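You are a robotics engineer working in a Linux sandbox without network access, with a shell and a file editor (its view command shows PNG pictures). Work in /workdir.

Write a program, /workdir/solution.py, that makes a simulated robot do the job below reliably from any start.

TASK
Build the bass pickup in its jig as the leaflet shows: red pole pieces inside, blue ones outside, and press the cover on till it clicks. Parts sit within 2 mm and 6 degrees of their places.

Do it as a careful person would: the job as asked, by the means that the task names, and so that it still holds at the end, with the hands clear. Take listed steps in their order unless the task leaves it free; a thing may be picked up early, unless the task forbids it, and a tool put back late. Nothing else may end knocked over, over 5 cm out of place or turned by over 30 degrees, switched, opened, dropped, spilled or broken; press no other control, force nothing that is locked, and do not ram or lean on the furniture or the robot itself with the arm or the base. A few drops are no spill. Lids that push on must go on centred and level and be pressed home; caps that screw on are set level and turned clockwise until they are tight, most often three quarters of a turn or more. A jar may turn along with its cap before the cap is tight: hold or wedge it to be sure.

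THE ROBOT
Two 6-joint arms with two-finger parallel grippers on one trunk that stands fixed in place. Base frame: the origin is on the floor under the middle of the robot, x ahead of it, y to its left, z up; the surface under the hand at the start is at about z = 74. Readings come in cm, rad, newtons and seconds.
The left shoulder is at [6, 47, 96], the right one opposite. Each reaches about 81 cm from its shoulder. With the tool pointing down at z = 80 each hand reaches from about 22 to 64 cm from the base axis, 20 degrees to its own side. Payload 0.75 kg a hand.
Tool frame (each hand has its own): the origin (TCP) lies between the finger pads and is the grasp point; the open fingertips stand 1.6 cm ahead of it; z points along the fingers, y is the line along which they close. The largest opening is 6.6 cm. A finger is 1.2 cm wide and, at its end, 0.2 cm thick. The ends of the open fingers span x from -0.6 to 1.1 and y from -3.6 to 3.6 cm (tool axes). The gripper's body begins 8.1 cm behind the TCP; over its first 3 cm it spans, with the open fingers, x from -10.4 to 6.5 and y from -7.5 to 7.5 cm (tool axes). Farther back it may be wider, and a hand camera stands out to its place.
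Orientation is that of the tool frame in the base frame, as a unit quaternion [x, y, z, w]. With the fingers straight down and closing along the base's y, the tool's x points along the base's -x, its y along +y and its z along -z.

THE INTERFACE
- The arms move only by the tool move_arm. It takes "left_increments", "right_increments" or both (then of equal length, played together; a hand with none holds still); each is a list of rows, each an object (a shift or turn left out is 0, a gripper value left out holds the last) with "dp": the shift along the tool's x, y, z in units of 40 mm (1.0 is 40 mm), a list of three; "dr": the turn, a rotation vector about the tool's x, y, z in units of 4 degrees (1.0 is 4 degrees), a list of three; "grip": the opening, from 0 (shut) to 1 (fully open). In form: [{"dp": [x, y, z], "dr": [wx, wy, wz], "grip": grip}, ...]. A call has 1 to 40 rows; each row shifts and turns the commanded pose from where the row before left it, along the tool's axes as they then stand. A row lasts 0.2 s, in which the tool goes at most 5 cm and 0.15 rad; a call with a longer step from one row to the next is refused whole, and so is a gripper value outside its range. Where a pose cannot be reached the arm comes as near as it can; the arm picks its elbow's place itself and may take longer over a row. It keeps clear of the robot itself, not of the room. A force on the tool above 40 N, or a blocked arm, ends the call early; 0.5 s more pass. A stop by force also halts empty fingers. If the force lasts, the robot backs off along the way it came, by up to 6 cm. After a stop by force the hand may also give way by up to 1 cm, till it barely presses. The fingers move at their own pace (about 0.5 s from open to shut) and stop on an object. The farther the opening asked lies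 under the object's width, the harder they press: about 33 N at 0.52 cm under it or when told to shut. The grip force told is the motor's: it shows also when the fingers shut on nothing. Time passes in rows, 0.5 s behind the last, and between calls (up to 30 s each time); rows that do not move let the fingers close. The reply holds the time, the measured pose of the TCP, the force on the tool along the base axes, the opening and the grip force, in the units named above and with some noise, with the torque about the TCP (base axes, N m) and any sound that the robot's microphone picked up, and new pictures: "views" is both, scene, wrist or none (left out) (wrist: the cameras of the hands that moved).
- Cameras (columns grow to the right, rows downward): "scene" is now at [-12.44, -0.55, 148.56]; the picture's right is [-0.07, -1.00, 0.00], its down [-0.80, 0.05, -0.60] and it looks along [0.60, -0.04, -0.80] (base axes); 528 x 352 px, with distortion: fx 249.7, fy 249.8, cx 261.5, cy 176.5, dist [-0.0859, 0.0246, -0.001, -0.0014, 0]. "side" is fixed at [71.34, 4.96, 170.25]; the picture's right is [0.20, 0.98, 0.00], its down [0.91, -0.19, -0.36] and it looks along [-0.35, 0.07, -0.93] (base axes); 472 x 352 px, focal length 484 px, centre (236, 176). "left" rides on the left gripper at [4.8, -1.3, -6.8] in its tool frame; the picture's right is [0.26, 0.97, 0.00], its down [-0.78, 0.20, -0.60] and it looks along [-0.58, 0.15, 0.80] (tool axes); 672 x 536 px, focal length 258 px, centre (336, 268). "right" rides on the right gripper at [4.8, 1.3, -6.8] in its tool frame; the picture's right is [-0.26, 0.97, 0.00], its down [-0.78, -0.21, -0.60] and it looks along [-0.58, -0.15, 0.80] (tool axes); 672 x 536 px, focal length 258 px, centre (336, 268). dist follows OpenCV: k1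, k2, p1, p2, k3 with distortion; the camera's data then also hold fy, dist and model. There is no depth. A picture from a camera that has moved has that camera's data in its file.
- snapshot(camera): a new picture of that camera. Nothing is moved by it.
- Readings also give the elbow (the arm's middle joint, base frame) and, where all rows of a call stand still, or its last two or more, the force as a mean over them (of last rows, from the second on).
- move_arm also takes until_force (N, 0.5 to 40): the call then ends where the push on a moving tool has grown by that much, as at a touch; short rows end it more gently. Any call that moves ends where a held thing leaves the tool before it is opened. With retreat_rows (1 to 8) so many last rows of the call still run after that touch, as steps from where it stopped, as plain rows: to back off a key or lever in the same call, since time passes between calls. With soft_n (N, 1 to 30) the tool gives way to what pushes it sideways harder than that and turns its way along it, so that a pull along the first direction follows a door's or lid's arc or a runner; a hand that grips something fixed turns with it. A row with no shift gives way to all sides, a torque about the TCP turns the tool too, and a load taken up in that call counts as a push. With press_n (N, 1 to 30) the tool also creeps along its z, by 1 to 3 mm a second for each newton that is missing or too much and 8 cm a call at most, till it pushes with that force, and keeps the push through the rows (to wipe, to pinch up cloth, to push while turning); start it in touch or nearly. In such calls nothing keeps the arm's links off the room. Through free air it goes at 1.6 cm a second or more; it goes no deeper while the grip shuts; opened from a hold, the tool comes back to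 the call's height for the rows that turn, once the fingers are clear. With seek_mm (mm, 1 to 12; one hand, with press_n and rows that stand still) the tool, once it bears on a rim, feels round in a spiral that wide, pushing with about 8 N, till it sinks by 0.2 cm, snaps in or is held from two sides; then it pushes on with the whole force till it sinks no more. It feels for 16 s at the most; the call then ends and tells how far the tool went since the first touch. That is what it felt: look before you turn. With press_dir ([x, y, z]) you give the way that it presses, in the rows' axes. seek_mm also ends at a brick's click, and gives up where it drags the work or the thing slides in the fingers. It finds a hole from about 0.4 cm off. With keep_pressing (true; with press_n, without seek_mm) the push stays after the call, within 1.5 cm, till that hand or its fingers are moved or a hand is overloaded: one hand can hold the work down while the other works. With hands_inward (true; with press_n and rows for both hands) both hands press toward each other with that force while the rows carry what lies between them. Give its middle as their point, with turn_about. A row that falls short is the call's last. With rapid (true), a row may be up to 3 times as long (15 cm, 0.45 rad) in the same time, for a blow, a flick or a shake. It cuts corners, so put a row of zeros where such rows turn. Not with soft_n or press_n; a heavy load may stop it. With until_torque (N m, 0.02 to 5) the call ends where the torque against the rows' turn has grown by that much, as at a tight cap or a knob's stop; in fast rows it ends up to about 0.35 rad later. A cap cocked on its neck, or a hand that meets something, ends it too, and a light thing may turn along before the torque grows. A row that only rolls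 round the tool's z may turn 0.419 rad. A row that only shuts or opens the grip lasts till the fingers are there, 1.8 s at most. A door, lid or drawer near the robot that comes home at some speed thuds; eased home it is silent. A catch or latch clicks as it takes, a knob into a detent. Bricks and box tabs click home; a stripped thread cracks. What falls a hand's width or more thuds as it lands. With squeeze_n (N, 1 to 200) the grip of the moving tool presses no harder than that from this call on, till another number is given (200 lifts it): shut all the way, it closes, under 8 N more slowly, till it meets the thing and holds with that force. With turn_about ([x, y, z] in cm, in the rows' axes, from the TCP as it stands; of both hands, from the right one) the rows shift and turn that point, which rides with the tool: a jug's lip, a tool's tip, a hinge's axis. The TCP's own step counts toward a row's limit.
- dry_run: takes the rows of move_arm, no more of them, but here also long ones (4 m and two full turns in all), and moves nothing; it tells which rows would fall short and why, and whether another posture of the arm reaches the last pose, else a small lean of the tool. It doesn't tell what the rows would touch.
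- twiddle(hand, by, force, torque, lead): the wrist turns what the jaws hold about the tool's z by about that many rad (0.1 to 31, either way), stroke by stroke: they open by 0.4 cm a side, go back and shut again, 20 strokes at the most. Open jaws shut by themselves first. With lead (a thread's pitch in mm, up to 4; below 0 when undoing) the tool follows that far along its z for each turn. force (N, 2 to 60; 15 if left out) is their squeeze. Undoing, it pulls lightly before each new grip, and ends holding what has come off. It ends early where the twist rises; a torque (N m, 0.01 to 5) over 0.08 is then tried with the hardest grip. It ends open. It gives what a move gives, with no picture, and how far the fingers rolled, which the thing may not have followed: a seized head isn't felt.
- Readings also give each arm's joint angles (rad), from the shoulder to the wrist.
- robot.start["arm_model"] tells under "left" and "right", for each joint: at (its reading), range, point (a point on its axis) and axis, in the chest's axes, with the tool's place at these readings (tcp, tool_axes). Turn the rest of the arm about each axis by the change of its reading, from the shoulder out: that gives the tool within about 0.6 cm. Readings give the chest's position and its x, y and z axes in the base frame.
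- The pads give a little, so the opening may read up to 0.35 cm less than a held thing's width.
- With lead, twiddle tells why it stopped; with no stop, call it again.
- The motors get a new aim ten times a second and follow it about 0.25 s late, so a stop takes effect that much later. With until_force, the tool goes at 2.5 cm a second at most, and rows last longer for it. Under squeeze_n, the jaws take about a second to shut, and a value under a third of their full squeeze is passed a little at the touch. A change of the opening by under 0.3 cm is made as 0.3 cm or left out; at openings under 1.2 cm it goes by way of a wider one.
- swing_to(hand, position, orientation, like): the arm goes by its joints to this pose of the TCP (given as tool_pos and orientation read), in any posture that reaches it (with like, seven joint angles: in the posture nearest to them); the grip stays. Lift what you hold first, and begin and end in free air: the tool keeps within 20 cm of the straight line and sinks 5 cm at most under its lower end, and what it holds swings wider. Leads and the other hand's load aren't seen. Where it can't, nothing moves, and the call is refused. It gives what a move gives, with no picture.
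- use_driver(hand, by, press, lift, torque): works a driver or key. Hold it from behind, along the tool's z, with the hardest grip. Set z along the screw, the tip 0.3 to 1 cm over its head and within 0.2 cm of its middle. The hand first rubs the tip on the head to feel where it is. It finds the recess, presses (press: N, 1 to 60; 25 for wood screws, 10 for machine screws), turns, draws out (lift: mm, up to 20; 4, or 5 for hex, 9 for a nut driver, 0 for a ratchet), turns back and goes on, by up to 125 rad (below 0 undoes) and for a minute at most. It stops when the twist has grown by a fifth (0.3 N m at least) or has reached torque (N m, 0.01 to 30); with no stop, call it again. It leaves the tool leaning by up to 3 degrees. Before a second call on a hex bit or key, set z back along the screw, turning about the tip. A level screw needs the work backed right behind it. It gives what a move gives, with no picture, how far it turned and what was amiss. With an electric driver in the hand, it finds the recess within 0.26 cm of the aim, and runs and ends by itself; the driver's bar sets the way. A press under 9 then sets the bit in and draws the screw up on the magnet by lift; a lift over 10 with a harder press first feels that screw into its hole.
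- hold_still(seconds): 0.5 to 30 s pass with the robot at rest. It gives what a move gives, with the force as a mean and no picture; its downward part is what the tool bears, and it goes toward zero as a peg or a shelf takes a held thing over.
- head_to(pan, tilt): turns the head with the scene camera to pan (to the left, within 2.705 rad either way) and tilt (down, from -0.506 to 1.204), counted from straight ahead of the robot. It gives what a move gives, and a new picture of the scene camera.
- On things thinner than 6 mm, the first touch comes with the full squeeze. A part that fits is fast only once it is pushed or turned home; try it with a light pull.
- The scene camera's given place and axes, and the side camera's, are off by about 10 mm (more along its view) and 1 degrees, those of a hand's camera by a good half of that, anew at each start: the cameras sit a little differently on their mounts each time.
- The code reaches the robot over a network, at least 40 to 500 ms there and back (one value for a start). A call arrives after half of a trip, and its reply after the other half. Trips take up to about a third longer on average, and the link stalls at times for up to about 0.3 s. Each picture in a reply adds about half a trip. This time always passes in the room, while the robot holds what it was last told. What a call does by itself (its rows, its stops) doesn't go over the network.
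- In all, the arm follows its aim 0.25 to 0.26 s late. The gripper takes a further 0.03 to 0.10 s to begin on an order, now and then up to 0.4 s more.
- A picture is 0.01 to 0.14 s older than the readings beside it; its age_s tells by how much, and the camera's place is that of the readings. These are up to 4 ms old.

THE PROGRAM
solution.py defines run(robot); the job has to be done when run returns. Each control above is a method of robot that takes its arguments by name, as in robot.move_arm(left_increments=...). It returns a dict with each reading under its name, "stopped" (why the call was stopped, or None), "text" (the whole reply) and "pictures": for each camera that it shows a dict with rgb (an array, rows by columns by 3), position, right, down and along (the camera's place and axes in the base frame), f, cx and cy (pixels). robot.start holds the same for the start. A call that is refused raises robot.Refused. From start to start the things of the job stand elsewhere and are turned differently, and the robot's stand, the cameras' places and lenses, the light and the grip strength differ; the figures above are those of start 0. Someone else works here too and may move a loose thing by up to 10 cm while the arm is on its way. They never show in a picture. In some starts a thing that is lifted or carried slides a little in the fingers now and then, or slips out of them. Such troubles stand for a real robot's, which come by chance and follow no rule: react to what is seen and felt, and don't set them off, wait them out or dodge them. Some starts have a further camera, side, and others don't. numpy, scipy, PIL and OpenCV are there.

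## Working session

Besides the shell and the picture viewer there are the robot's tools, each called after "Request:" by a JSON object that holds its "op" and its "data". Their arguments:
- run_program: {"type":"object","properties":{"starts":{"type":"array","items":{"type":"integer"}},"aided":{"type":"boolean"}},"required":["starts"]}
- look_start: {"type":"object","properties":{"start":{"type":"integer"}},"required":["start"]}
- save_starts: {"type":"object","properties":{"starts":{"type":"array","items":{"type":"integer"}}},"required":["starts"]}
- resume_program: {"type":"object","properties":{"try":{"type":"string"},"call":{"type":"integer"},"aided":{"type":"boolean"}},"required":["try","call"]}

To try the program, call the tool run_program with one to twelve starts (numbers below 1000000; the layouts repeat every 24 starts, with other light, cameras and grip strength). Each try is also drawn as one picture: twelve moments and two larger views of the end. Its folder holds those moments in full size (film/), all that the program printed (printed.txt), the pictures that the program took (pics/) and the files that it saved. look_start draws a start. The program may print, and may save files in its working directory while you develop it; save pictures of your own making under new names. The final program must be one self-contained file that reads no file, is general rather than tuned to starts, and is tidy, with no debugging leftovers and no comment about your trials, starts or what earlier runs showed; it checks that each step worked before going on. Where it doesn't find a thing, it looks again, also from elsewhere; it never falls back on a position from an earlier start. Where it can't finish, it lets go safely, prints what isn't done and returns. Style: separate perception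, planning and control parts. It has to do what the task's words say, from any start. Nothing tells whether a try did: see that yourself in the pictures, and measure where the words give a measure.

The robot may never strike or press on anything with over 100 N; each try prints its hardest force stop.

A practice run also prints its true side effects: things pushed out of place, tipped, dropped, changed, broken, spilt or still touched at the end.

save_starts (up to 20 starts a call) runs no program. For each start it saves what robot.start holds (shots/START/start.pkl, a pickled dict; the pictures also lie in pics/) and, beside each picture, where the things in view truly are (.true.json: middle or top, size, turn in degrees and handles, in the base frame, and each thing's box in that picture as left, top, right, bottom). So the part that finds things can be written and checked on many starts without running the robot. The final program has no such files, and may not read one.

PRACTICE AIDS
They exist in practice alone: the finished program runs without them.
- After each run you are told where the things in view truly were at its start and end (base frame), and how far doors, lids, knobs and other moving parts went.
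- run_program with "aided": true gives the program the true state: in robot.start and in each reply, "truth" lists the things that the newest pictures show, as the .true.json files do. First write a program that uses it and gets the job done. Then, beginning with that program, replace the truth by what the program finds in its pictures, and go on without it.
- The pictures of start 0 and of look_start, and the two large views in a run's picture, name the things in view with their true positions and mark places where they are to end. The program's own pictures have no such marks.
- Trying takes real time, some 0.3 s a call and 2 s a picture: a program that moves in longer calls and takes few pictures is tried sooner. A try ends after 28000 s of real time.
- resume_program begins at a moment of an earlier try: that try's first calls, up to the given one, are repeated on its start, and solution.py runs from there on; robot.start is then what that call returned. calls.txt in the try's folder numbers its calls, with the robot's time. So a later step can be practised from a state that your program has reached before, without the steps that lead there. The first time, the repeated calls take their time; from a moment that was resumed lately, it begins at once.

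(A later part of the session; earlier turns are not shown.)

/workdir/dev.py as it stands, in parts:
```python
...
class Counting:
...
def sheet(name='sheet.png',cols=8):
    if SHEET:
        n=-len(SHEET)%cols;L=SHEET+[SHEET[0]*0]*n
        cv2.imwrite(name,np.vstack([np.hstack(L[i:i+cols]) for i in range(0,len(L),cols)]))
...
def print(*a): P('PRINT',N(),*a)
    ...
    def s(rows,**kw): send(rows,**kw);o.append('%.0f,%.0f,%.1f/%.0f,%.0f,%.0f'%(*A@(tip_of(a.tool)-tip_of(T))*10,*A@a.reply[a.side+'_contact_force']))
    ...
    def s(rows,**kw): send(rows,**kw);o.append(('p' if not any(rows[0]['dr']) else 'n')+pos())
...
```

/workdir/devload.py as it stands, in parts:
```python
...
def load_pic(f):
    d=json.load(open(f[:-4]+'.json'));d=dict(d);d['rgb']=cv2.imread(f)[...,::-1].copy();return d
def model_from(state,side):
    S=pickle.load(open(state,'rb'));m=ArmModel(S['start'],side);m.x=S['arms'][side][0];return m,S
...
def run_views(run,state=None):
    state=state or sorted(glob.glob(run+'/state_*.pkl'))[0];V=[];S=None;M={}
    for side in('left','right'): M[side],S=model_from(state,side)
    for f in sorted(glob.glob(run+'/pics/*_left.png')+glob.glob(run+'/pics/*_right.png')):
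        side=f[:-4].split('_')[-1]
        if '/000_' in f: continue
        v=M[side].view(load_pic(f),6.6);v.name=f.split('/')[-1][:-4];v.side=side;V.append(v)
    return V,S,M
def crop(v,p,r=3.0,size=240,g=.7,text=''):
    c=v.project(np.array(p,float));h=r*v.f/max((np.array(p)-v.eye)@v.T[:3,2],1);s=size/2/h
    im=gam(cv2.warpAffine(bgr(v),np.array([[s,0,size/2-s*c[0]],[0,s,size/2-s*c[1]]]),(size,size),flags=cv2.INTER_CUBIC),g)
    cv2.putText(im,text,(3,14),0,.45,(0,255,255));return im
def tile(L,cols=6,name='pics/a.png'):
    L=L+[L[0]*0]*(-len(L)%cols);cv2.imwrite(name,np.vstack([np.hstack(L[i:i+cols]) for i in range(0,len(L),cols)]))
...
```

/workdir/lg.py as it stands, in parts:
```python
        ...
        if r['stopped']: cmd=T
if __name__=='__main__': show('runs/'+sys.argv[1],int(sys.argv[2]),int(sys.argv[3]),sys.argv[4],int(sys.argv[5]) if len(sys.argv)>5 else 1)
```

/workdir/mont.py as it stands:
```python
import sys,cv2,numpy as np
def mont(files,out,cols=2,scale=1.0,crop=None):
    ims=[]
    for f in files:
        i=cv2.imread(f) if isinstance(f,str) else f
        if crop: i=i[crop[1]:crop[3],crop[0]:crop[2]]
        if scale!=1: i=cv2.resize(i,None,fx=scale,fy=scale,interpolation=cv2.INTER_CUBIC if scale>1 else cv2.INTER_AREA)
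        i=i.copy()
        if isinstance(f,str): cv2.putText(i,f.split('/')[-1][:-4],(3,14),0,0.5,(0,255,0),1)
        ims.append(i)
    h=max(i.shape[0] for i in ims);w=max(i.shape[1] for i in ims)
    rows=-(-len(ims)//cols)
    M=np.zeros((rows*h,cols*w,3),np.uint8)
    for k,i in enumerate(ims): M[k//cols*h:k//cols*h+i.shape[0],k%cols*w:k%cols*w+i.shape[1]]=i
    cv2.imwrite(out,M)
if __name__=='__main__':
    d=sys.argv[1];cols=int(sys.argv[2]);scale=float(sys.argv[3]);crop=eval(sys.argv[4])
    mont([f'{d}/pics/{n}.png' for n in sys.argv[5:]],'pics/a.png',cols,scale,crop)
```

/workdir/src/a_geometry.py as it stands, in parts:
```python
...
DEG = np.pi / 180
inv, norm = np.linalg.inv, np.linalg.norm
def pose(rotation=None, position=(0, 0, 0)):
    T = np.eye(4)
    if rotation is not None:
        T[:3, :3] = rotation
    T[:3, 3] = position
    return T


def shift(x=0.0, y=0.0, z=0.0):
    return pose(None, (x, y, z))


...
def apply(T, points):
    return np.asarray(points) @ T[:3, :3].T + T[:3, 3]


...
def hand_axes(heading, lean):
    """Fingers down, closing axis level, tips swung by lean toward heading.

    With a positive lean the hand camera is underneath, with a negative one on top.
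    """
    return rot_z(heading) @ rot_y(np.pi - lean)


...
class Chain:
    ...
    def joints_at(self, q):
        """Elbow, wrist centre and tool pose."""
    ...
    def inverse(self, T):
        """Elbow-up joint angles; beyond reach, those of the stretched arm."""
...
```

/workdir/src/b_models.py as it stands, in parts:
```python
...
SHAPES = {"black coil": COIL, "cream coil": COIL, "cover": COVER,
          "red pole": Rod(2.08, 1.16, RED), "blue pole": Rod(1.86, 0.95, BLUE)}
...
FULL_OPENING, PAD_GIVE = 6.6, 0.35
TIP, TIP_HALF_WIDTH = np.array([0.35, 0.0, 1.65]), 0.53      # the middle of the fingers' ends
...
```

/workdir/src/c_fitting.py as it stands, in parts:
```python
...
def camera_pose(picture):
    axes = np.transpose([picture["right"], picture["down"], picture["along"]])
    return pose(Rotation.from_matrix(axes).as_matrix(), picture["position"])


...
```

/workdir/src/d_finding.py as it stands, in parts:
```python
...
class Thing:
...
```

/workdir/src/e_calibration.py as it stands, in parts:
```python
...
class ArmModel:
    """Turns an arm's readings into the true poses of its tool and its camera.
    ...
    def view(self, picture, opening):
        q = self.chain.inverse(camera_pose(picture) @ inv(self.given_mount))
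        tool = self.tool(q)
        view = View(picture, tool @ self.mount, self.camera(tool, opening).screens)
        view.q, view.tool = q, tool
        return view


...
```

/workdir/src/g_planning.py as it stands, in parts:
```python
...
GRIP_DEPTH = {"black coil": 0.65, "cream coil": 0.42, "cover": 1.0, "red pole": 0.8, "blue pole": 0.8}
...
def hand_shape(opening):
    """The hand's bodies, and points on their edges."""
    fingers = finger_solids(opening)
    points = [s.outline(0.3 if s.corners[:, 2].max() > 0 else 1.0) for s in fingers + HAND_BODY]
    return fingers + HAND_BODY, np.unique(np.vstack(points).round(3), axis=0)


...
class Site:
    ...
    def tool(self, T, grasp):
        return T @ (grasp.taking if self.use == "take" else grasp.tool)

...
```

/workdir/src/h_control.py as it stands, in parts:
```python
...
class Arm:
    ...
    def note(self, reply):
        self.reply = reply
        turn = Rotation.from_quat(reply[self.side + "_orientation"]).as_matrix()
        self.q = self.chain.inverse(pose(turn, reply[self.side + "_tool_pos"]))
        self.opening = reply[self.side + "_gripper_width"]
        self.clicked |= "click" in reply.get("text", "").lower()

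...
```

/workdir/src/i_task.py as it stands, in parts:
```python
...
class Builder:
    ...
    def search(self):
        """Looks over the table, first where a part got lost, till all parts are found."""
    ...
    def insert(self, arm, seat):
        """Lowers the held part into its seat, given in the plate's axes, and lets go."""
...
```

View /workdir/pics/a.png

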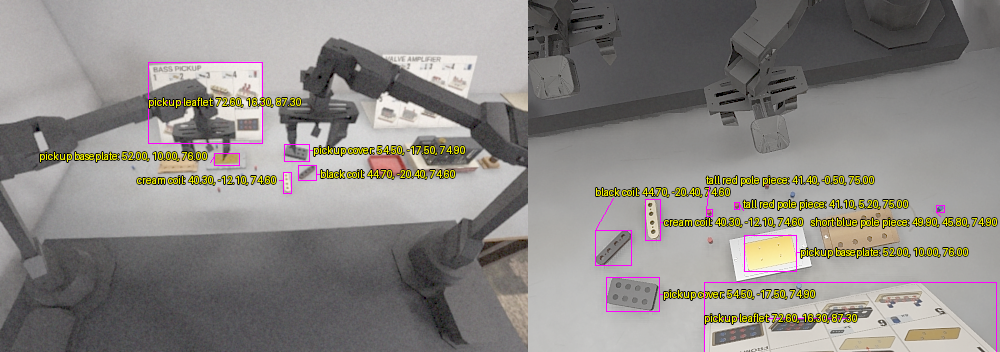

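```bash
cd /workdir && head -3 runs/026_start20/dev.txt | cut -c1-1200; python3 - <<'E'
import sys;sys.path.insert(0,'/workdir')
from devload import *
for nm,px in (('scene',[(100,238),(260,243),(400,241)]),('side',[(10,121),(200,95),(440,58),(10,136),(440,77)])):
    d=json.load(open(f'start0/pics/000_{nm}.json'));T=camera_pose(d)
    for u in px:
        p=np.array([[[u[0],u[1]]]],float);K=np.array([[d['f'],0,d['cx']],[0,d.get('fy',d['f']),d['cy']],[0,0,1]])
        x=cv2.undistortPoints(p,K,np.array(d.get('dist',[0]*5),float)).ravel();r=T[:3,:3]@np.r_[x,1]
        print(nm,u,[ (T[:3,3]+r*(z-T[2,3])/r[2]).round(1) for z in (77,80,83,86)])
E
```

```text
{'stopped': None, 'text': "left hand would fall short: row 29, 30, 31, 32, 33, 34, 35 (row 29: the arm would meet the robot's body; short by 1.0 cm and 0.0 rad; no clear posture reaches the last pose from here)", 'left hand would fall short': "row 29, 30, 31, 32, 33, 34, 35 (row 29: the arm would meet the robot's body; short by 1.0 cm and 0.0 rad; no clear posture reaches the last pose from here)", 'truth': [{'name': 'cream coil', 'centre': [55.7, -15.4, 74.6], 'size': [8.4, 2.2, 1.3], 'yaw': 10.0, 'tilt': 0, 'foot_top_z': [74.0, 75.3]}, {'name': 'black coil', 'centre': [38.0, -0.3, 74.6], 'size': [8.4, 2.2, 1.3], 'yaw': 7.0, 'tilt': 0, 'foot_top_z': [74.0, 75.3]}, {'name': 'tall red pole piece', 'centre': [43.1, 5.5, 75.0], 'size': [1.0, 1.0, 2.1], 'yaw': -90.0, 'tilt': 0, 'foot_top_z': [74.0, 76.1]}, {'name': 'tall red pole piece', 'centre': [45.3, 0.3, 75.0], 'size': [1.0, 1.0, 2.1], 'yaw': -21.0, 'tilt': 0, 'foot_top_z': [74.0, 76.1]}, {'name': 'tall red pole piece', 'centre': [48.7, -9.1, 75.0], 'size': [1.0, 1.0, 2.1], 'yaw': -104.0, 'tilt': 0, 'foot_top_z': [74.0, 76.1]}, {'name': 'tall red pole piece', 'centre':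 [67.0, 26.5, 75.0], 'size': [1.0, 1.0, 2.1], 'yaw': -58.0, 'ti
0 0 10 74.7 left hand would fall short: row 29, 30, 31, 32, 33, 34, 35 (row 29: the arm would meet the robot's body; short by 1.0 cm and 0.0 rad; no clear posture reaches the last pose from here)
0 0 10 79 left hand would fall short: row 30, 31, 32, 33, 34, 35 (row 30: the arm would meet the robot's body; short by 0.7 cm and 0.0 rad; no clear posture reaches the last pose from here)
scene (100, 238) [array([ 20.20,  47.60,  77.00]), array([ 18.80,  45.50,  80.00]), array([ 17.50,  43.50,  83.00]), array([ 16.10,  41.50,  86.00])]
scene (260, 243) [array([15.90, -2.00, 77.00]), array([14.70, -2.00, 80.00]), array([13.50, -1.90, 83.00]), array([12.30, -1.90, 86.00])]
scene (400, 241) [array([ 13.00, -45.10,  77.00]), array([ 11.90, -43.20,  80.00]), array([ 10.90, -41.30,  83.00]), array([  9.80, -39.50,  86.00])]
side (10, 121) [array([ 13.60, -32.90,  77.00]), array([ 15.40, -31.70,  80.00]), array([ 17.30, -30.50,  83.00]), array([ 19.20, -29.30,  86.00])]
side (200, 95) [array([ 15.60,   8.40,  77.00]), array([ 17.40,   8.30,  80.00]), array([ 19.20,   8.20,  83.00]), array([ 21.00,   8.10,  86.00])]
side (440, 58) [array([ 17.20,  63.80,  77.00]), array([ 19.00,  61.90,  80.00]), array([ 20.70,  60.00,  83.00]), array([ 22.40,  58.10,  86.00])]
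side (10, 136) [array([ 17.20, -33.10,  77.00]), array([ 19.00, -31.90,  80.00]), array([ 20.70, -30.60,  83.00]), array([ 22.40, -29.40,  86.00])]
side (440, 77) [array([ 22.00,  62.00,  77.00]), array([ 23.60,  60.20,  80.00]), array([ 25.20,  58.30,  83.00]), array([ 26.80,  56.50,  86.00])]
```

```bash
cd /workdir && python3 - <<'E'
import sys,re;sys.path.insert(0,'/workdir')
from devload import *
R=pickle.load(open('runs/026_start20/dry.pkl','rb'));st=pickle.load(open('shots/20/start.pkl','rb'));m=ArmModel(st,'left')
for h,l,y,z,r in R:
    t=r['text'];k=[int(a) for a in re.findall(r'\d+',t.split('(')[0])]
    if not k: print(h,l,z,t[:60]);continue
    why=t.split('(')[1][:70]
    # first row of the final run of short rows
    f=k[-1]
    while f-1 in k: f-=1
    x=46-(f-2);T=pose(hand_axes(h*DEG,l*DEG),(x,y,z))@shift(*-TIP);P_=apply(T,hand_shape(6.6)[1]);w=m.chain.joints_at(m.chain.inverse(T))[1]
    print(h,l,z,'x',x,k[0]==f,why[8:].replace("the arm would meet the robot's ",''),'wrist',w.round(0),'minx(z<80,83,86,89)',[round(P_[P_[:,2]<zz,0].min(initial=99),1) for zz in(80,83,86,89)])
E
```

```text
0 0 74.7 x 19 True body; short by 1.0 cm and 0.0 r wrist [ 19.00  10.00  96.00] minx(z<80,83,86,89) [np.float64(16.6), np.float64(13.4), np.float64(12.6), np.float64(12.6)]
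0 0 79 x 18 True body; short by 0.7 cm and 0.0 r wrist [  18.00   10.00  101.00] minx(z<80,83,86,89) [np.float64(17.3), np.float64(16.8), np.float64(15.6), np.float64(11.6)]
0 0 85 every row is in reach
180 -45 74.7 x 46 True oint 6 at its end  wrist [ 30.00  10.00  90.00] minx(z<80,83,86,89) [np.float64(28.7), np.float64(28.7), np.float64(28.7), np.float64(26.3)]
180 -45 79 x 46 True oint 6 at its end  wrist [ 30.00  10.00  94.00] minx(z<80,83,86,89) [np.float64(28.7), np.float64(28.7), np.float64(28.7), np.float64(28.7)]
180 -45 85 x 46 True oint 6 at its end  wrist [  30.00   10.00  100.00] minx(z<80,83,86,89) [np.float64(99.0), np.float64(99.0), np.float64(28.7), np.float64(28.7)]
180 -30 74.7 x 46 True oint 6 at its end  wrist [ 35.00  10.00  93.00] minx(z<80,83,86,89) [np.float64(29.5), np.float64(29.5), np.float64(29.5), np.float64(29.5)]
180 -30 79 x 46 True oint 6 at its end  wrist [ 35.00  10.00  98.00] minx(z<80,83,86,89) [np.float64(43.8), np.float64(31.6), np.float64(29.5), np.float64(29.5)]
180 -30 85 x 46 True oint 6 at its end  wrist [  35.00   10.00  104.00] minx(z<80,83,86,89) [np.float64(99.0), np.float64(99.0), np.float64(43.8), np.float64(31.6)]
180 -15 74.7 x 46 True oint 6 at its end  wrist [ 40.00  10.00  95.00] minx(z<80,83,86,89) [np.float64(41.6), np.float64(32.5), np.float64(31.4), np.float64(31.4)]
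180 -15 79 x 46 True oint 6 at its end  wrist [  40.00   10.00  100.00] minx(z<80,83,86,89) [np.float64(44.5), np.float64(41.7), np.float64(41.3), np.float64(31.4)]
180 -15 85 x 46 True oint 6 at its end  wrist [  40.00   10.00  106.00] minx(z<80,83,86,89) [np.float64(99.0), np.float64(99.0), np.float64(44.5), np.float64(41.7)]
0 45 74.7 x 28 True body; short by 0.8 cm and 0.0 r wrist [ 13.00  10.00  90.00] minx(z<80,83,86,89) [np.float64(16.8), np.float64(16.8), np.float64(14.4), np.float64(11.1)]
0 45 79 x 28 True body; short by 1.0 cm and 0.0 r wrist [ 13.00  10.00  95.00] minx(z<80,83,86,89) [np.float64(25.7), np.float64(16.8), np.float64(16.8), np.float64(15.7)]
0 45 85 every row is in reach
0 30 74.7 x 27 True body; short by 0.9 cm and 0.0 r wrist [ 16.00  10.00  94.00] minx(z<80,83,86,89) [np.float64(16.7), np.float64(16.7), np.float64(16.7), np.float64(16.6)]
0 30 79 x 22 True body; short by 0.5 cm and 0.0 r wrist [ 11.00  10.00  98.00] minx(z<80,83,86,89) [np.float64(20.5), np.float64(17.1), np.float64(11.7), np.float64(11.7)]
0 30 85 every row is in reach
90 -45 74.7 x 24 True body; short by 1.0 cm and 0.0 r wrist [ 24.00  26.00  90.00] minx(z<80,83,86,89) [np.float64(16.4), np.float64(16.4), np.float64(16.4), np.float64(16.4)]
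90 -45 79 x 23 True body; short by 0.5 cm and 0.0 r wrist [ 23.00  26.00  94.00] minx(z<80,83,86,89) [np.float64(17.8), np.float64(17.2), np.float64(15.4), np.float64(15.4)]
90 -45 85 every row is in reach
135 -45 74.7 x 46 True he arm can't take that pose from this posture; short by 2.9 cm wrist [ 35.00  21.00  90.00] minx(z<80,83,86,89) [np.float64(32.0), np.float64(32.0), np.float64(31.7), np.float64(29.8)]
135 -45 79 x 41 False he arm can't take that pose from this posture; short by 1.1 cm wrist [ 30.00  21.00  94.00] minx(z<80,83,86,89) [np.float64(27.0), np.float64(27.0), np.float64(27.0), np.float64(27.0)]
135 -45 85 x 41 False he arm can't take that pose from this posture; short by 0.7 cm wrist [  30.00   21.00  100.00] minx(z<80,83,86,89) [np.float64(99.0), np.float64(99.0), np.float64(27.0), np.float64(27.0)]
90 0 74.7 x 23 True body; short by 0.5 cm and 0.0 r wrist [ 23.00  10.00  96.00] minx(z<80,83,86,89) [np.float64(17.2), np.float64(17.2), np.float64(15.4), np.float64(15.4)]
90 0 79 x 22 True body; short by 0.6 cm and 0.0 r wrist [  22.00   10.00  101.00] minx(z<80,83,86,89) [np.float64(18.0), np.float64(16.8), np.float64(16.2), np.float64(14.4)]
90 0 85 every row is in reach
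180 0 74.7 x 46 True oint 6 at its end  wrist [ 46.00  10.00  96.00] minx(z<80,83,86,89) [np.float64(42.8), np.float64(42.8), np.float64(35.0), np.float64(34.2)]
180 0 79 x 46 True oint 6 at its end  wrist [  46.00   10.00  101.00] minx(z<80,83,86,89) [np.float64(45.0), np.float64(43.8), np.float64(42.8), np.float64(42.8)]
180 0 85 x 46 True oint 6 at its end  wrist [  46.00   10.00  107.00] minx(z<80,83,86,89) [np.float64(99.0), np.float64(99.0), np.float64(45.0), np.float64(43.8)]
```

```bash
cd /workdir && for s in 6 2; do echo "== $s"; grep -E "PRINT|STOP|PLAN|fitted|bear|search" runs/025_start$s/dev.txt | sed 's/Trying again: //;s/ cost.*//' | cut -c1-130 | tail -n +2 | head -60; done
```

```text
== 6
PLAN 60 black coil [64.59 26.97] seat L  lean -18 off 0.0
  fitted 96 black coil [0.3 0.5 -0.2|1.5 -0.1 -0.1]
PLAN 96 cream coil [ 44.42 -16.62] [32.00 -6.00] R  lean -6 off 0.0
PLAN 132 cream coil [32.06 -5.87] seat L  lean -9 off 0.0
PRINT 135 the cream coil is not where it was.
search 1 calls 135 137 missing [] redp(52.7,-2.2) blup(41.0,-2.2) blup(35.4,14.6) covo(42.0,4.9) blup(62.4,10.7) blup(44.0,16.1) r
PLAN 137 cream coil [ 29.61 -10.29] seat L  lean -15 off 0.0
  fitted 176 cream coil [-0.0 0.1 -0.3|1.0 0.2 -0.0]
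PLAN 176 red pole [50.79 38.41] seat L  lean -12 off 0.0
  fitted 212 red pole [0.0 -0.1 -0.4|-0.0 -0.0 -0.0]
PLAN 212 red pole [50.66 34.79] seat L  lean -21 off 0.0
  fitted 244 red pole [0.0 0.0 -0.2|-0.0 0.0 -0.0]
PLAN 244 red pole [54.89 45.66] seat L  lean -6 off 0.0
  fitted 296 red pole None
PRINT 296 the red pole is not on its seat.
search 1 calls 296 299 missing [] redp(52.7,-2.2) blup(41.1,-2.2) blup(35.5,14.5) covo(42.0,4.9) blup(62.4,10.7) blup(44.1,15.9) r
PLAN 299 red pole [52.71 -2.17] seat L  lean -33 off 0.0
PRINT 488 the red pole does not go in.
PLAN 499 red pole [33.92 -0.04] seat L  lean -6 off 0.0
PRINT 501 the red pole needs another grasp.
PLAN 501 red pole [32.63 -0.67] [34.00  0.00] L  lean -48 off 0.1
PRINT 524 the red pole has turned in the fingers.
PLAN 539 red pole [33.84  0.14] seat L  lean -6 off 0.0
PRINT 541 the red pole needs another grasp.
PLAN 541 red pole [34.41  0.02] [34.00  0.00] R  lean -42 off 0.1
PRINT 562 the red pole has turned in the fingers.
PLAN 600 red pole [34.05  0.09] seat L  lean -6 off 0.0
  fitted 672 red pole None
PRINT 672 the red pole is not on its seat.
search 1 calls 672 682 missing [] blup(41.4,-2.2) blup(35.5,14.5) covo(42.0,5.0) blup(62.3,10.8) blup(44.0,16.0) redp(51.2,12.9,L)
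PLAN none red pole blup(41.4,-2.2) blup(35.5,14.5) covo(42.0,5.0) blup(62.3,10.8) blup(44.0,16.0) redp(51.2,12.9,L) redp(50.8,11.1
PRINT 682 no red pole is in reach.
search 2 calls 682 721 missing ['red pole'] blup(41.4,-2.2) blup(35.5,14.5) covo(42.0,4.9) blup(62.3,10.8) blup(44.0,16.0) redp(51
PLAN none red pole blup(41.4,-2.2) blup(35.5,14.5) covo(42.0,4.9) blup(62.3,10.8) blup(44.0,16.0) redp(51.0,12.6,L)
PRINT 721 no red pole is in reach.
search 2 calls 721 753 missing ['red pole', 'red pole'] blup(41.4,-2.2) blup(35.5,14.5) covo(42.0,4.9) blup(62.3,10.8) blup(44.0,1
PLAN none red pole blup(41.4,-2.2) blup(35.5,14.5) covo(42.0,4.9) blup(62.3,10.8) blup(44.0,16.0)
PRINT 753 no red pole is in reach.
search 2 calls 753 785 missing ['red pole', 'red pole'] blup(41.4,-2.2) blup(35.5,14.5) covo(42.0,4.9) blup(62.3,10.8) blup(44.0,1
PLAN none red pole blup(41.4,-2.2) blup(35.5,14.5) covo(42.0,4.9) blup(62.3,10.8) blup(44.0,16.0)
PRINT 785 no red pole is in reach.
search 2 calls 785 817 missing ['red pole', 'red pole'] blup(41.4,-2.2) blup(35.5,14.5) covo(42.0,4.9) blup(62.3,10.8) blup(44.0,1
PLAN none red pole blup(41.4,-2.2) blup(35.5,14.5) covo(42.0,4.9) blup(62.3,10.8) blup(44.0,16.0)
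PRINT 817 no red pole is in reach.
PRINT 817 Stopped: the red pole could not be fitted. Not fitted: red pole, red pole, blue pole, blue pole, blue pole, blue pole, c
== 2
PLAN 60 black coil [60.61  0.28] [38.00  6.00] R  lean -45 off 1.0
PLAN 102 black coil [38.02  6.15] seat L  lean -12 off 0.0
  fitted 135 black coil [0.0 -0.4 0.7|-0.1 -0.5 -0.3]
PLAN 135 cream coil [ 51.03 -12.97] [38.00  6.00] R  lean -24 off 0.0
PLAN 166 cream coil [38.08  6.08] seat L  lean -6 off 0.0
  fitted 205 cream coil [-0.0 0.3 0.4|0.1 0.0 0.4]
PLAN 205 red pole [41.88 20.12] seat L  lean -6 off 0.0
  fitted 243 red pole [-0.2 -0.1 -0.2|-0.0 0.0 -0.0]
PLAN 243 red pole [47.68 40.17] seat L  lean -12 off 0.0
  fitted 284 red pole [-0.2 -0.1 -0.1|0.0 0.0 -0.0]
PLAN 284 red pole [53.84 45.57] seat L  lean -6 off 0.0
  fitted 328 red pole [0.0 -0.0 -0.5|0.0 0.0 0.0]
PLAN 328 red pole [40.11 -3.70] seat L  lean -15 off 0.0
  fitted 376 red pole [-0.0 0.1 -0.6|-0.0 0.0 0.0]
PLAN 376 blue pole [33.22 28.75] seat L  lean -6 off 0.0
  fitted 413 blue pole [0.0 -0.3 0.5|0.0 -0.0 -0.0]
PLAN 413 blue pole [65.91 16.85] seat L  lean -30 off 0.0
  fitted 444 blue pole [-0.0 -0.2 -0.3|0.0 -0.0 -0.0]
PLAN 444 blue pole [56.00 26.96] seat L  lean -6 off 0.0
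  fitted 472 blue pole [0.0 0.2 0.2|-0.0 0.0 -0.0]
PLAN 472 blue pole [63.87  8.05] seat L  lean -42 off 0.0
  fitted 550 blue pole None
PRINT 550 the blue pole is not on its seat.
search 1 calls 550 556 missing [] covo(57.0,-29.2) blup(51.1,8.2,L) leaflet [71.64 19.40] rack [51.08 29.52]
PLAN none blue pole covo(57.0,-29.2) blup(51.1,8.2,L)
PRINT 556 no blue pole is in reach.
search 1 calls 556 589 missing [] covo(56.9,-29.1) blup(51.0,8.3,L) leaflet [71.64 19.40] rack [51.08 29.52]
PLAN none blue pole covo(56.9,-29.1) blup(51.0,8.3,L)
PRINT 589 no blue pole is in reach.
search 1 calls 589 595 missing [] covo(56.9,-29.1) blup(51.0,8.2,L) leaflet [71.64 19.40] rack [51.08 29.52]
PLAN none blue pole covo(56.9,-29.1) blup(51.0,8.2,L)
PRINT 595 no blue pole is in reach.
search 1 calls 595 613 missing [] covo(56.9,-29.1) blup(51.1,8.2,L) leaflet [71.64 19.40] rack [51.08 29.52]
PLAN none blue pole covo(56.9,-29.1) blup(51.1,8.2,L)
PRINT 613 no blue pole is in reach.
search 1 calls 613 627 missing [] covo(56.9,-29.1) blup(51.1,8.2,L) leaflet [71.64 19.40] rack [51.08 29.52]
PLAN none blue pole covo(56.9,-29.1) blup(51.1,8.2,L)
PRINT 627 no blue pole is in reach.
search 1 calls 627 641 missing [] covo(56.9,-29.1) blup(51.1,8.2,L) leaflet [71.64 19.40] rack [51.08 29.52]
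PLAN none blue pole covo(56.9,-29.1) blup(51.1,8.2,L)
PRINT 641 no blue pole is in reach.
search 1 calls 641 671 missing [] covo(56.8,-29.4) blup(51.1,8.2,L) leaflet [71.64 19.40] rack [51.08 29.52]
PLAN none blue pole covo(56.8,-29.4) blup(51.1,8.2,L)
PRINT 671 no blue pole is in reach.
search 1 calls 671 704 missing [] covo(56.8,-29.2) blup(51.1,8.3,L) leaflet [71.64 19.40] rack [51.08 29.52]
PLAN none blue pole covo(56.8,-29.2) blup(51.1,8.3,L)
PRINT 704 no blue pole is in reach.
search 1 calls 704 712 missing [] covo(56.8,-29.2) blup(51.0,8.3,L) leaflet [71.64 19.40] rack [51.08 29.52]
PLAN none blue pole covo(56.8,-29.2) blup(51.0,8.3,L)
PRINT 712 no blue pole is in reach.
search 1 calls 712 726 missing [] covo(56.8,-29.2) blup(51.1,8.4,L) leaflet [71.64 19.40] rack [51.08 29.52]
PLAN none blue pole covo(56.8,-29.2) blup(51.1,8.4,L)
PRINT 726 no blue pole is in reach.
search 1 calls 726 753 missing [] covo(56.8,-29.2) blup(51.2,8.1,L) leaflet [71.64 19.40] rack [51.08 29.52]
PLAN none blue pole covo(56.8,-29.2) blup(51.2,8.1,L)
PRINT 753 no blue pole is in reach.
PRINT 753 Stopped: the blue pole could not be fitted. Not fitted: blue pole, cover.
```

```bash
cd /workdir && cat > ins.py <<'E'
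import sys,re,glob
for f in sys.argv[1:]:
    name=None;out=[]
    for l in open(f+'/dev.txt'):
        w=l.split()
        if w[0]=='PLAN' and w[1]!='none': name=w[2][:3]+w[3][0] if w[2]!='cover' else 'cov';m=re.search(r'lean (-?\d+)',l);lean=m[1];arm=re.search(r' ([LR]) ',l)[1]
        if w[0]=='lower' and len(w)>5 and name:
            P=[(s[0],*map(float,s[1:].split(','))) for s in w[4:]];e=9 if name[-1]=='c' else 12.7
            n=sum(abs(p[3]-e)<3 for p in P)
            out.append('%s%s%s@%s:%d/%d>%.0f'%(name,arm,lean,w[1],n,len(P),P[-1][3]))
    print(f[5:],' '.join(out))
E
python3 ins.py runs/025_start{6,2,7,17,10,0}; grep -A9 "PLAN 244" runs/025_start6/dev.txt | cut -c1-700; grep -A14 "PLAN 472" runs/025_start2/dev.txt | cut -c1-700
```

```text
025_start6 blacL-18@80:5/12>1 crecL-15@156:10/16>6 redpL-12@191:9/17>4 redpL-21@230:2/10>3 redpL-6@262:8/30>6 redpL-33@322:21/41>12 redpL-33@367:17/35>7 redpL-33@406:3/24>8 redpL-33@434:9/28>8 redpL-33@466:21/22>11 redpL-6@622:10/46>6
025_start2 blacL-12@119:3/12>0 crecL-6@190:5/11>6 redpL-6@224:7/15>3 redpL-12@265:3/15>4 redpL-6@303:9/21>4 redpL-15@356:6/16>2 blupL-6@396:4/13>2 blupL-30@428:3/12>6 blupL-6@460:2/8>3 blupL-42@490:20/22>13 blupL-42@516:6/30>5
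025_start7 blacL-12@73:11/23>0 crecL-6@150:10/13>5 redpL-9@184:3/8>4 redpL-15@217:4/8>4 redpL-21@249:20/22>14 redpL-21@275:7/14>4 redpL-9@358:9/21>4 blupL-12@403:6/13>4 blupL-15@449:21/22>13 blupL-15@475:3/12>4 blupL-6@512:5/8>6 blupL-30@542:15/21>4 covL-9@618:2/16>1 covL-9@743:1/18>0 covL-9@817:2/27>4 covL-9@985:5/29>4 covL-9@1072:1/25>4 covL-9@1177:3/33>4 covL-12@1232:3/29>3
025_start17 blacR-36@78:5/16>1 crecL-33@114:5/15>7 redpL-30@148:7/16>4 redpR-30@205:9/18>4 redpL-24@250:1/8>4 redpR-33@288:19/32>9 redpR-33@324:4/12>4 blupL-24@356:19/23>15 blupL-24@383:21/29>15 blupL-24@416:12/18>4 blupR-24@468:4/13>4 blupL-30@507:4/10>4 blupR-18@585:3/9>3 covR-27@618:7/24>1 covL-36@797:3/10>1 covR-39@897:3/28>3 covR-39@1081:1/27>3 covR-36@1194:2/27>3
025_start10 blacL-36@77:5/18>1 crecL-30@168:13/14>7 redpL-27@207:5/17>4 redpR-30@247:2/13>4 redpL-21@282:4/9>3 redpR-24@317:1/9>4 blupL-24@348:6/15>4 blupR-24@383:10/17>7 blupL-18@426:8/35>5 blupL-39@481:6/33>7 blupL-39@518:7/29>7 covR-36@578:3/19>1
025_start0 blacL-12@154:2/9>1 crecL-6@220:2/4>7 redpL-9@247:2/12>4 redpL-15@277:9/16>3 redpL-6@314:7/17>4 redpL-18@354:5/16>4 blupL-6@394:17/30>4 blupL-15@444:2/9>5 blupL-6@475:1/7>4 blupL-18@515:7/19>4 covL-9@594:5/24>1 covL-9@679:1/10>1 covL-9@752:4/29>4 covL-9@839:6/34>4
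PLAN 244 red pole [54.89 45.66] seat L  lean -6 off 0.0 cost 0.1 span 51.5 56.7 (0.1s)
  lower 248 0.05 10 p0.2,-1.0,-0.0
  held 261 [10.4 0.8 -1.7|0.0 -27.5 0.0]
  lower 262 0.40 31 n0.2,0.9,18.6 n-0.2,0.4,17.5 p-0.1,-0.4,16.9 p-0.5,-0.1,14.9 n-0.4,-0.2,14.5 n-0.1,-0.8,14.8 n1.0,-0.1,14.7 n1.6,1.0,14.6 n1.5,0.5,14.2 n0.8,0.4,12.4 n1.0,0.2,11.3 n0.4,0.4,9.5 p0.4,0.2,8.4 p0.7,0.2,8.3 p0.7,0.1,7.8 p0.9,-0.2,6.8 p1.3,-0.3,6.5 p1.9,-0.3,6.7 p2.3,-0.4,6.6 n2.4,-0.4,6.6 n2.5,-0.5,6.6 n2.7,-0.5,6.5 n2.4,-0.2,6.6 n1.7,-0.0,6.5 n1.6,0.2,6.6 n0.8,0.5,6.4 n0.8,0.6,6.2 n1.1,0.6,6.3 n1.1,0.8,6.3 n1.3,0.9,6.3
  fitted 296 red pole None
PRINT 296 Trying again: the red pole is not on its seat.
checkpoint 296 t=637 13:40:40
search 1 calls 296 299 missing [] redp(52.7,-2.2) blup(41.1,-2.2) blup(35.5,14.5) covo(42.0,4.9) blup(62.4,10.7) blup(44.1,15.9) redp(51.2,12.9,L) leaflet [71.93 13.31] rack [52.02 27.67]
PLAN 299 red pole [52.71 -2.17] seat L  lean -33 off 0.0 cost 4.7 span 56.4 51.8 (1.0s)
  lower 303 0.05 14 p-1.2,-0.6,0.1
PLAN 472 blue pole [63.87  8.05] seat L  lean -42 off 0.0 cost 4.9 span 57.1 49.5 (0.6s)
  lower 476 0.05 9 n-1.9,-0.1,-1.8
  held 489 [-7.5 0.6 1.8|0.5 19.4 0.1]
  lower 490 0.40 23 n2.0,2.3,21.3 n1.5,1.9,19.5 n-1.1,0.2,15.1 n-0.3,-0.0,14.9 p0.0,-0.2,14.5 p0.3,0.1,14.3 n0.6,0.8,14.5 n2.2,0.4,14.0 n3.0,0.7,13.6 n2.9,1.1,13.3 n2.6,1.0,13.3 n1.6,0.3,13.5 n1.5,0.1,13.6 n1.5,0.0,13.6 n1.8,-0.1,13.5 n1.9,0.1,13.6 n2.0,0.2,13.5 n2.0,0.2,13.5 n2.0,0.2,13.5 n2.3,0.3,13.2 n2.4,0.5,13.2 n3.0,1.2,12.8
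  held 515 [-0.8 1.3 -8.1|0.6 2.7 0.1]
  lower 516 0.40 31 n0.9,3.1,21.9 n1.0,0.2,19.4 n1.2,-0.3,17.9 n1.5,-0.6,17.4 n-1.2,0.4,14.7 n-0.5,0.4,12.6 n0.7,0.3,12.4 n0.5,0.3,12.2 n0.5,0.3,12.1 n-0.0,-0.1,10.7 n0.4,-0.8,7.6 p0.5,-0.8,7.5 p0.6,-0.9,6.3 p0.8,-0.9,6.1 p2.4,-1.1,5.7 p3.2,-0.5,5.5 n2.5,-0.2,5.7 n2.5,-0.2,5.4 n2.5,-0.1,5.4 n2.3,-0.1,5.3 n1.5,-0.1,5.5 n0.5,-0.2,6.1 n0.4,-0.2,6.2 n0.3,-0.1,6.1 n0.4,-0.1,6.1 n2.4,-0.6,5.6 n2.7,-0.4,5.3 n2.7,-0.2,5.2 n2.6,-0.3,5.3 n2.6,-0.3,5.3
  fitted 550 blue pole None
PRINT 550 Trying again: the blue pole is not on its seat.
checkpoint 550 t=824 13:47:05
search 1 calls 550 556 missing [] covo(57.0,-29.2) blup(51.1,8.2,L) leaflet [71.64 19.40] rack [51.08 29.52]
PLAN none blue pole covo(57.0,-29.2) blup(51.1,8.2,L)
PRINT 556 Trying again: no blue pole is in reach.
checkpoint 556 t=849 13:47:32
search 1 calls 556 589 missing [] covo(56.9,-29.1) blup(51.0,8.3,L) leaflet [71.64 19.40] rack [51.08 29.52]
PLAN none blue pole covo(56.9,-29.1) blup(51.0,8.3,L)
```

```bash
cd /workdir && grep -h "held" runs/025_start{6,2,7,17,10,0}/dev.txt | awk '{gsub(/[\[\]|]/," ");if ($7>5||$7<-5||$3>4||$3<-4||$5>4||$5<-4||$3=="None") printf "%s:%s,%s,%s/%s  ",$2,$3,$4,$5,$7}'; echo; grep -c held runs/025_start{6,2,7,17,10,0}/dev.txt; ls runs/025_start6/pics | sed -n '50,64p' | tr '\n' ' '; python3 - <<'E'
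import cv2,numpy as np
a=cv2.imread('/workdir/runs/025_start6/sheet.png');b=cv2.imread('/workdir/runs/025_start2/sheet.png');print(a.shape,b.shape)
cv2.imwrite('/workdir/pics/a.png',np.vstack([a[240:720],b[480:720]]))
E
```

```text
261:10.4,0.8,-1.7/-27.5  366:-9.4,0.2,2.5/28.0  405:3.7,1.1,1.0/-18.9  524:-8.1,0.7,-2.8/19.7  528:-0.5,1.4,-6.6/1.2  562:-7.6,-1.3,-4.5/16.3  489:-7.5,0.6,1.8/19.4  515:-0.8,1.3,-8.1/2.7  115:8.1,0.1,-2.4/4.2  321:None,,/  323:None,,/  326:None,,/  965:stopped,in,row/(left  743:-7.0,-0.0,2.5/21.6  1041:stopped,in,row/(right  679:None,,/  681:-8.3,-0.3,2.9/28.8  
runs/025_start6/dev.txt:20
runs/025_start2/dev.txt:13
runs/025_start7/dev.txt:34
runs/025_start17/dev.txt:22
runs/025_start10/dev.txt:17
runs/025_start0/dev.txt:17
067_right.png 070_right.json 070_right.png 074_right.json 074_right.png 076_right.json 076_right.png 080_left.json 080_left.png 084_left.json 084_left.png 086_left.json 086_left.png 088_left.json 088_left.png (720, 1920, 3) (720, 1920, 3)
```

View /workdir/pics/a.png

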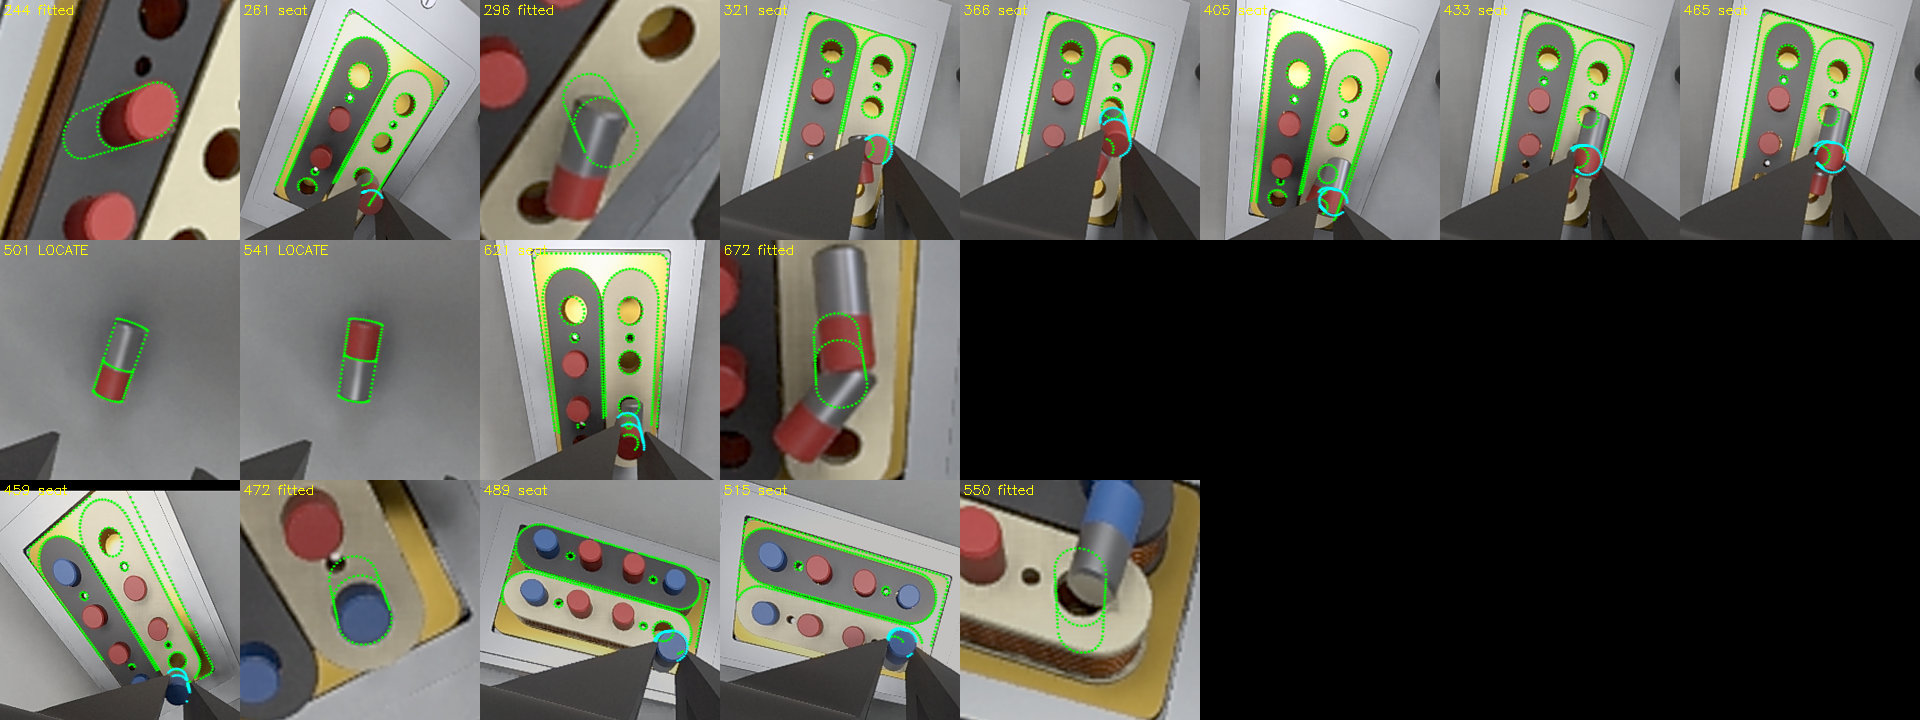

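```bash
cd /workdir && cat > hd.py <<'E'
import pickle,sys,re,numpy as np
for run in sys.argv[1:]:
    L={n:r for n,k,kw,r in pickle.load(open(run+'/log.pkl','rb'))};o=[]
    for l in open(run+'/dev.txt'):
        w=re.sub(r'[\[\]|]',' ',l).split()
        if w[0]=='PLAN' and w[1]!='none': name=w[2]
        if w[0]=='held':
            tr=[t for t in L[int(w[1])].get('truth',[]) if name in t['name'] and ('coil' in t['name'] or 'pole' in t['name'] or 'cover' in t['name']) and 'leaflet' not in t['name']]
            t=max(tr,key=lambda t:t['centre'][2],default=None)
            if t and (t['tilt']>4 or w[2]=='None' or abs(float(w[6]))>4 or abs(float(w[2]))>3 or abs(float(w[4]))>3): o.append('%s %s fit %s true tilt %s z %.1f'%(w[1],name,' '.join(w[2:5]+w[6:7]),t['tilt'],t['centre'][2]))
    print(run,*o,sep='\n   ')
E
python3 hd.py runs/025_start{6,2,7,17,10,0}
```

```text
runs/025_start6
   261 red fit 10.4 0.8 -1.7 -27.5 true tilt 1 z 80.1
   366 red fit -9.4 0.2 2.5 28.0 true tilt 30 z 80.2
   405 red fit 3.7 1.1 1.0 -18.9 true tilt 56 z 80.5
   433 red fit 0.4 -1.8 1.7 -1.8 true tilt 75 z 80.6
   465 red fit -0.3 1.3 0.5 1.1 true tilt 76 z 80.6
   490 red fit 0.2 -0.9 -0.2 -0.7 true tilt 74 z 80.9
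   492 red fit 0.0 -0.2 -1.5 -0.1 true tilt 75 z 77.9
   524 red fit -8.1 0.7 -2.8 19.7 true tilt 1 z 77.8
   528 red fit -0.5 1.4 -6.6 1.2 true tilt 22 z 78.2
   562 red fit -7.6 -1.3 -4.5 16.3 true tilt 18 z 80.8
   564 red fit 0.2 0.2 0.4 -0.7 true tilt 34 z 83.1
   566 red fit 0.7 0.2 0.3 -1.8 true tilt 25 z 80.9
runs/025_start2
   489 blue fit -7.5 0.6 1.8 19.4 true tilt 0 z 80.3
   515 blue fit -0.8 1.3 -8.1 2.7 true tilt 23 z 80.2
runs/025_start7
   115 cream fit 8.1 0.1 -2.4 4.2 true tilt 4 z 77.2
   321 red fit None true tilt 1 z 79.8
   323 red fit None true tilt 1 z 80.0
   326 red fit None true tilt 1 z 78.0
   904 cover fit -0.8 1.5 -0.6 1.5 true tilt 5 z 79.9
   907 cover fit 0.1 0.2 -0.1 -0.0 true tilt 7 z 81.3
runs/025_start17
   743 cover fit -7.0 -0.0 2.5 21.6 true tilt 21 z 80.3
   1080 cover fit -2.3 -0.7 0.6 0.4 true tilt 5 z 79.8
runs/025_start10
   679 cover fit None true tilt 27 z 80.4
   681 cover fit -8.3 -0.3 2.9 28.8 true tilt 31 z 77.9
   683 cover fit -0.5 -0.6 -0.0 2.7 true tilt 31 z 80.6
runs/025_start0
```

```bash
cd /workdir && cat > hset.py <<'E'
from devload import *
import re
def held_set(runs,kinds=('red','blue')):
    for run in runs:
        L={n:r for n,k,kw,r in pickle.load(open(run+'/log.pkl','rb'))};M={s:model_from(sorted(glob.glob(run+'/state_*.pkl'))[0],s)[0] for s in('left','right')};k=0
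        for l in open(run+'/dev.txt'):
            w=re.sub(r'[\[\]|]',' ',l).split()
            if w[0]=='PLAN' and w[1]!='none':
                name=w[2]+' '+w[3] if w[2]!='cover' else 'cover';lean=int(re.search(r'lean (-?\d+)',l)[1]);off=float(re.search(r'off (\S+)',l)[1]);side='left' if ' L ' in l else 'right';k=0
            if w[0]=='held' and name.split()[0] in kinds:
                n=int(w[1]);v=M[side].view(load_pic(run+'/pics/%03d_%s.png'%(n,side)),L[n-1][side+'_gripper_width']+PAD_GIVE if side+'_gripper_width' in L[n-1] else 1.15)
                sh=SHAPES[name];bite=GRIP_DEPTH[name]-TIP_HALF_WIDTH*abs(np.sin(lean*DEG))
                H=inv(pose(hand_axes(0,lean*DEG),(off,0,sh.height-bite))@shift(*-TIP))
                t=max([t for t in L[n].get('truth',[]) if name in t['name'] and 'leaflet' not in t['name']],key=lambda t:t['centre'][2],default=None)
                yield dict(run=run[5:8]+'_'+run.split('start')[1],n=n,k=k,v=v,load=Thing(name,H),lean=lean,tilt=t and t['tilt'],fit=w[2:],truth=t);k+=1
if __name__=='__main__':
    I=[]
    for d in held_set(['runs/025_start%d'%s for s in(6,2,7,17,10,0)]):
        if d['k']==0 or d['tilt'] and d['tilt']>10:
            I.append(crop(d['v'],apply(d['v'].tool@d['load'].T,(0,0,1.6)),1.5,150,.6,'%s:%d %d t%s'%(d['run'][4:],d['n'],d['lean'],d['tilt'])))
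    tile(I,12)
E
python3 hset.py
```

```text
Traceback (most recent call last):
  File "/workdir/hset.py", line 18, in <module>
    for d in held_set(['runs/025_start%d'%s for s in(6,2,7,17,10,0)]):
             ~~~~~~~~^^^^^^^^^^^^^^^^^^^^^^^^^^^^^^^^^^^^^^^^^^^^^^^^
  File "/workdir/hset.py", line 11, in held_set
    n=int(w[1]);v=M[side].view(load_pic(run+'/pics/%03d_%s.png'%(n,side)),L[n-1][side+'_gripper_width']+PAD_GIVE if side+'_gripper_width' in L[n-1] else 1.15)
                               ~~~~~~~~^^^^^^^^^^^^^^^^^^^^^^^^^^^^^^^^^^
  File "/workdir/devload.py", line 53, in load_pic
    d=json.load(open(f[:-4]+'.json'));d=dict(d);d['rgb']=cv2.imread(f)[...,::-1].copy();return d
                ~~~~^^^^^^^^^^^^^^^^
FileNotFoundError: [Errno 2] No such file or directory: 'runs/025_start6/pics/229_left.json'
```

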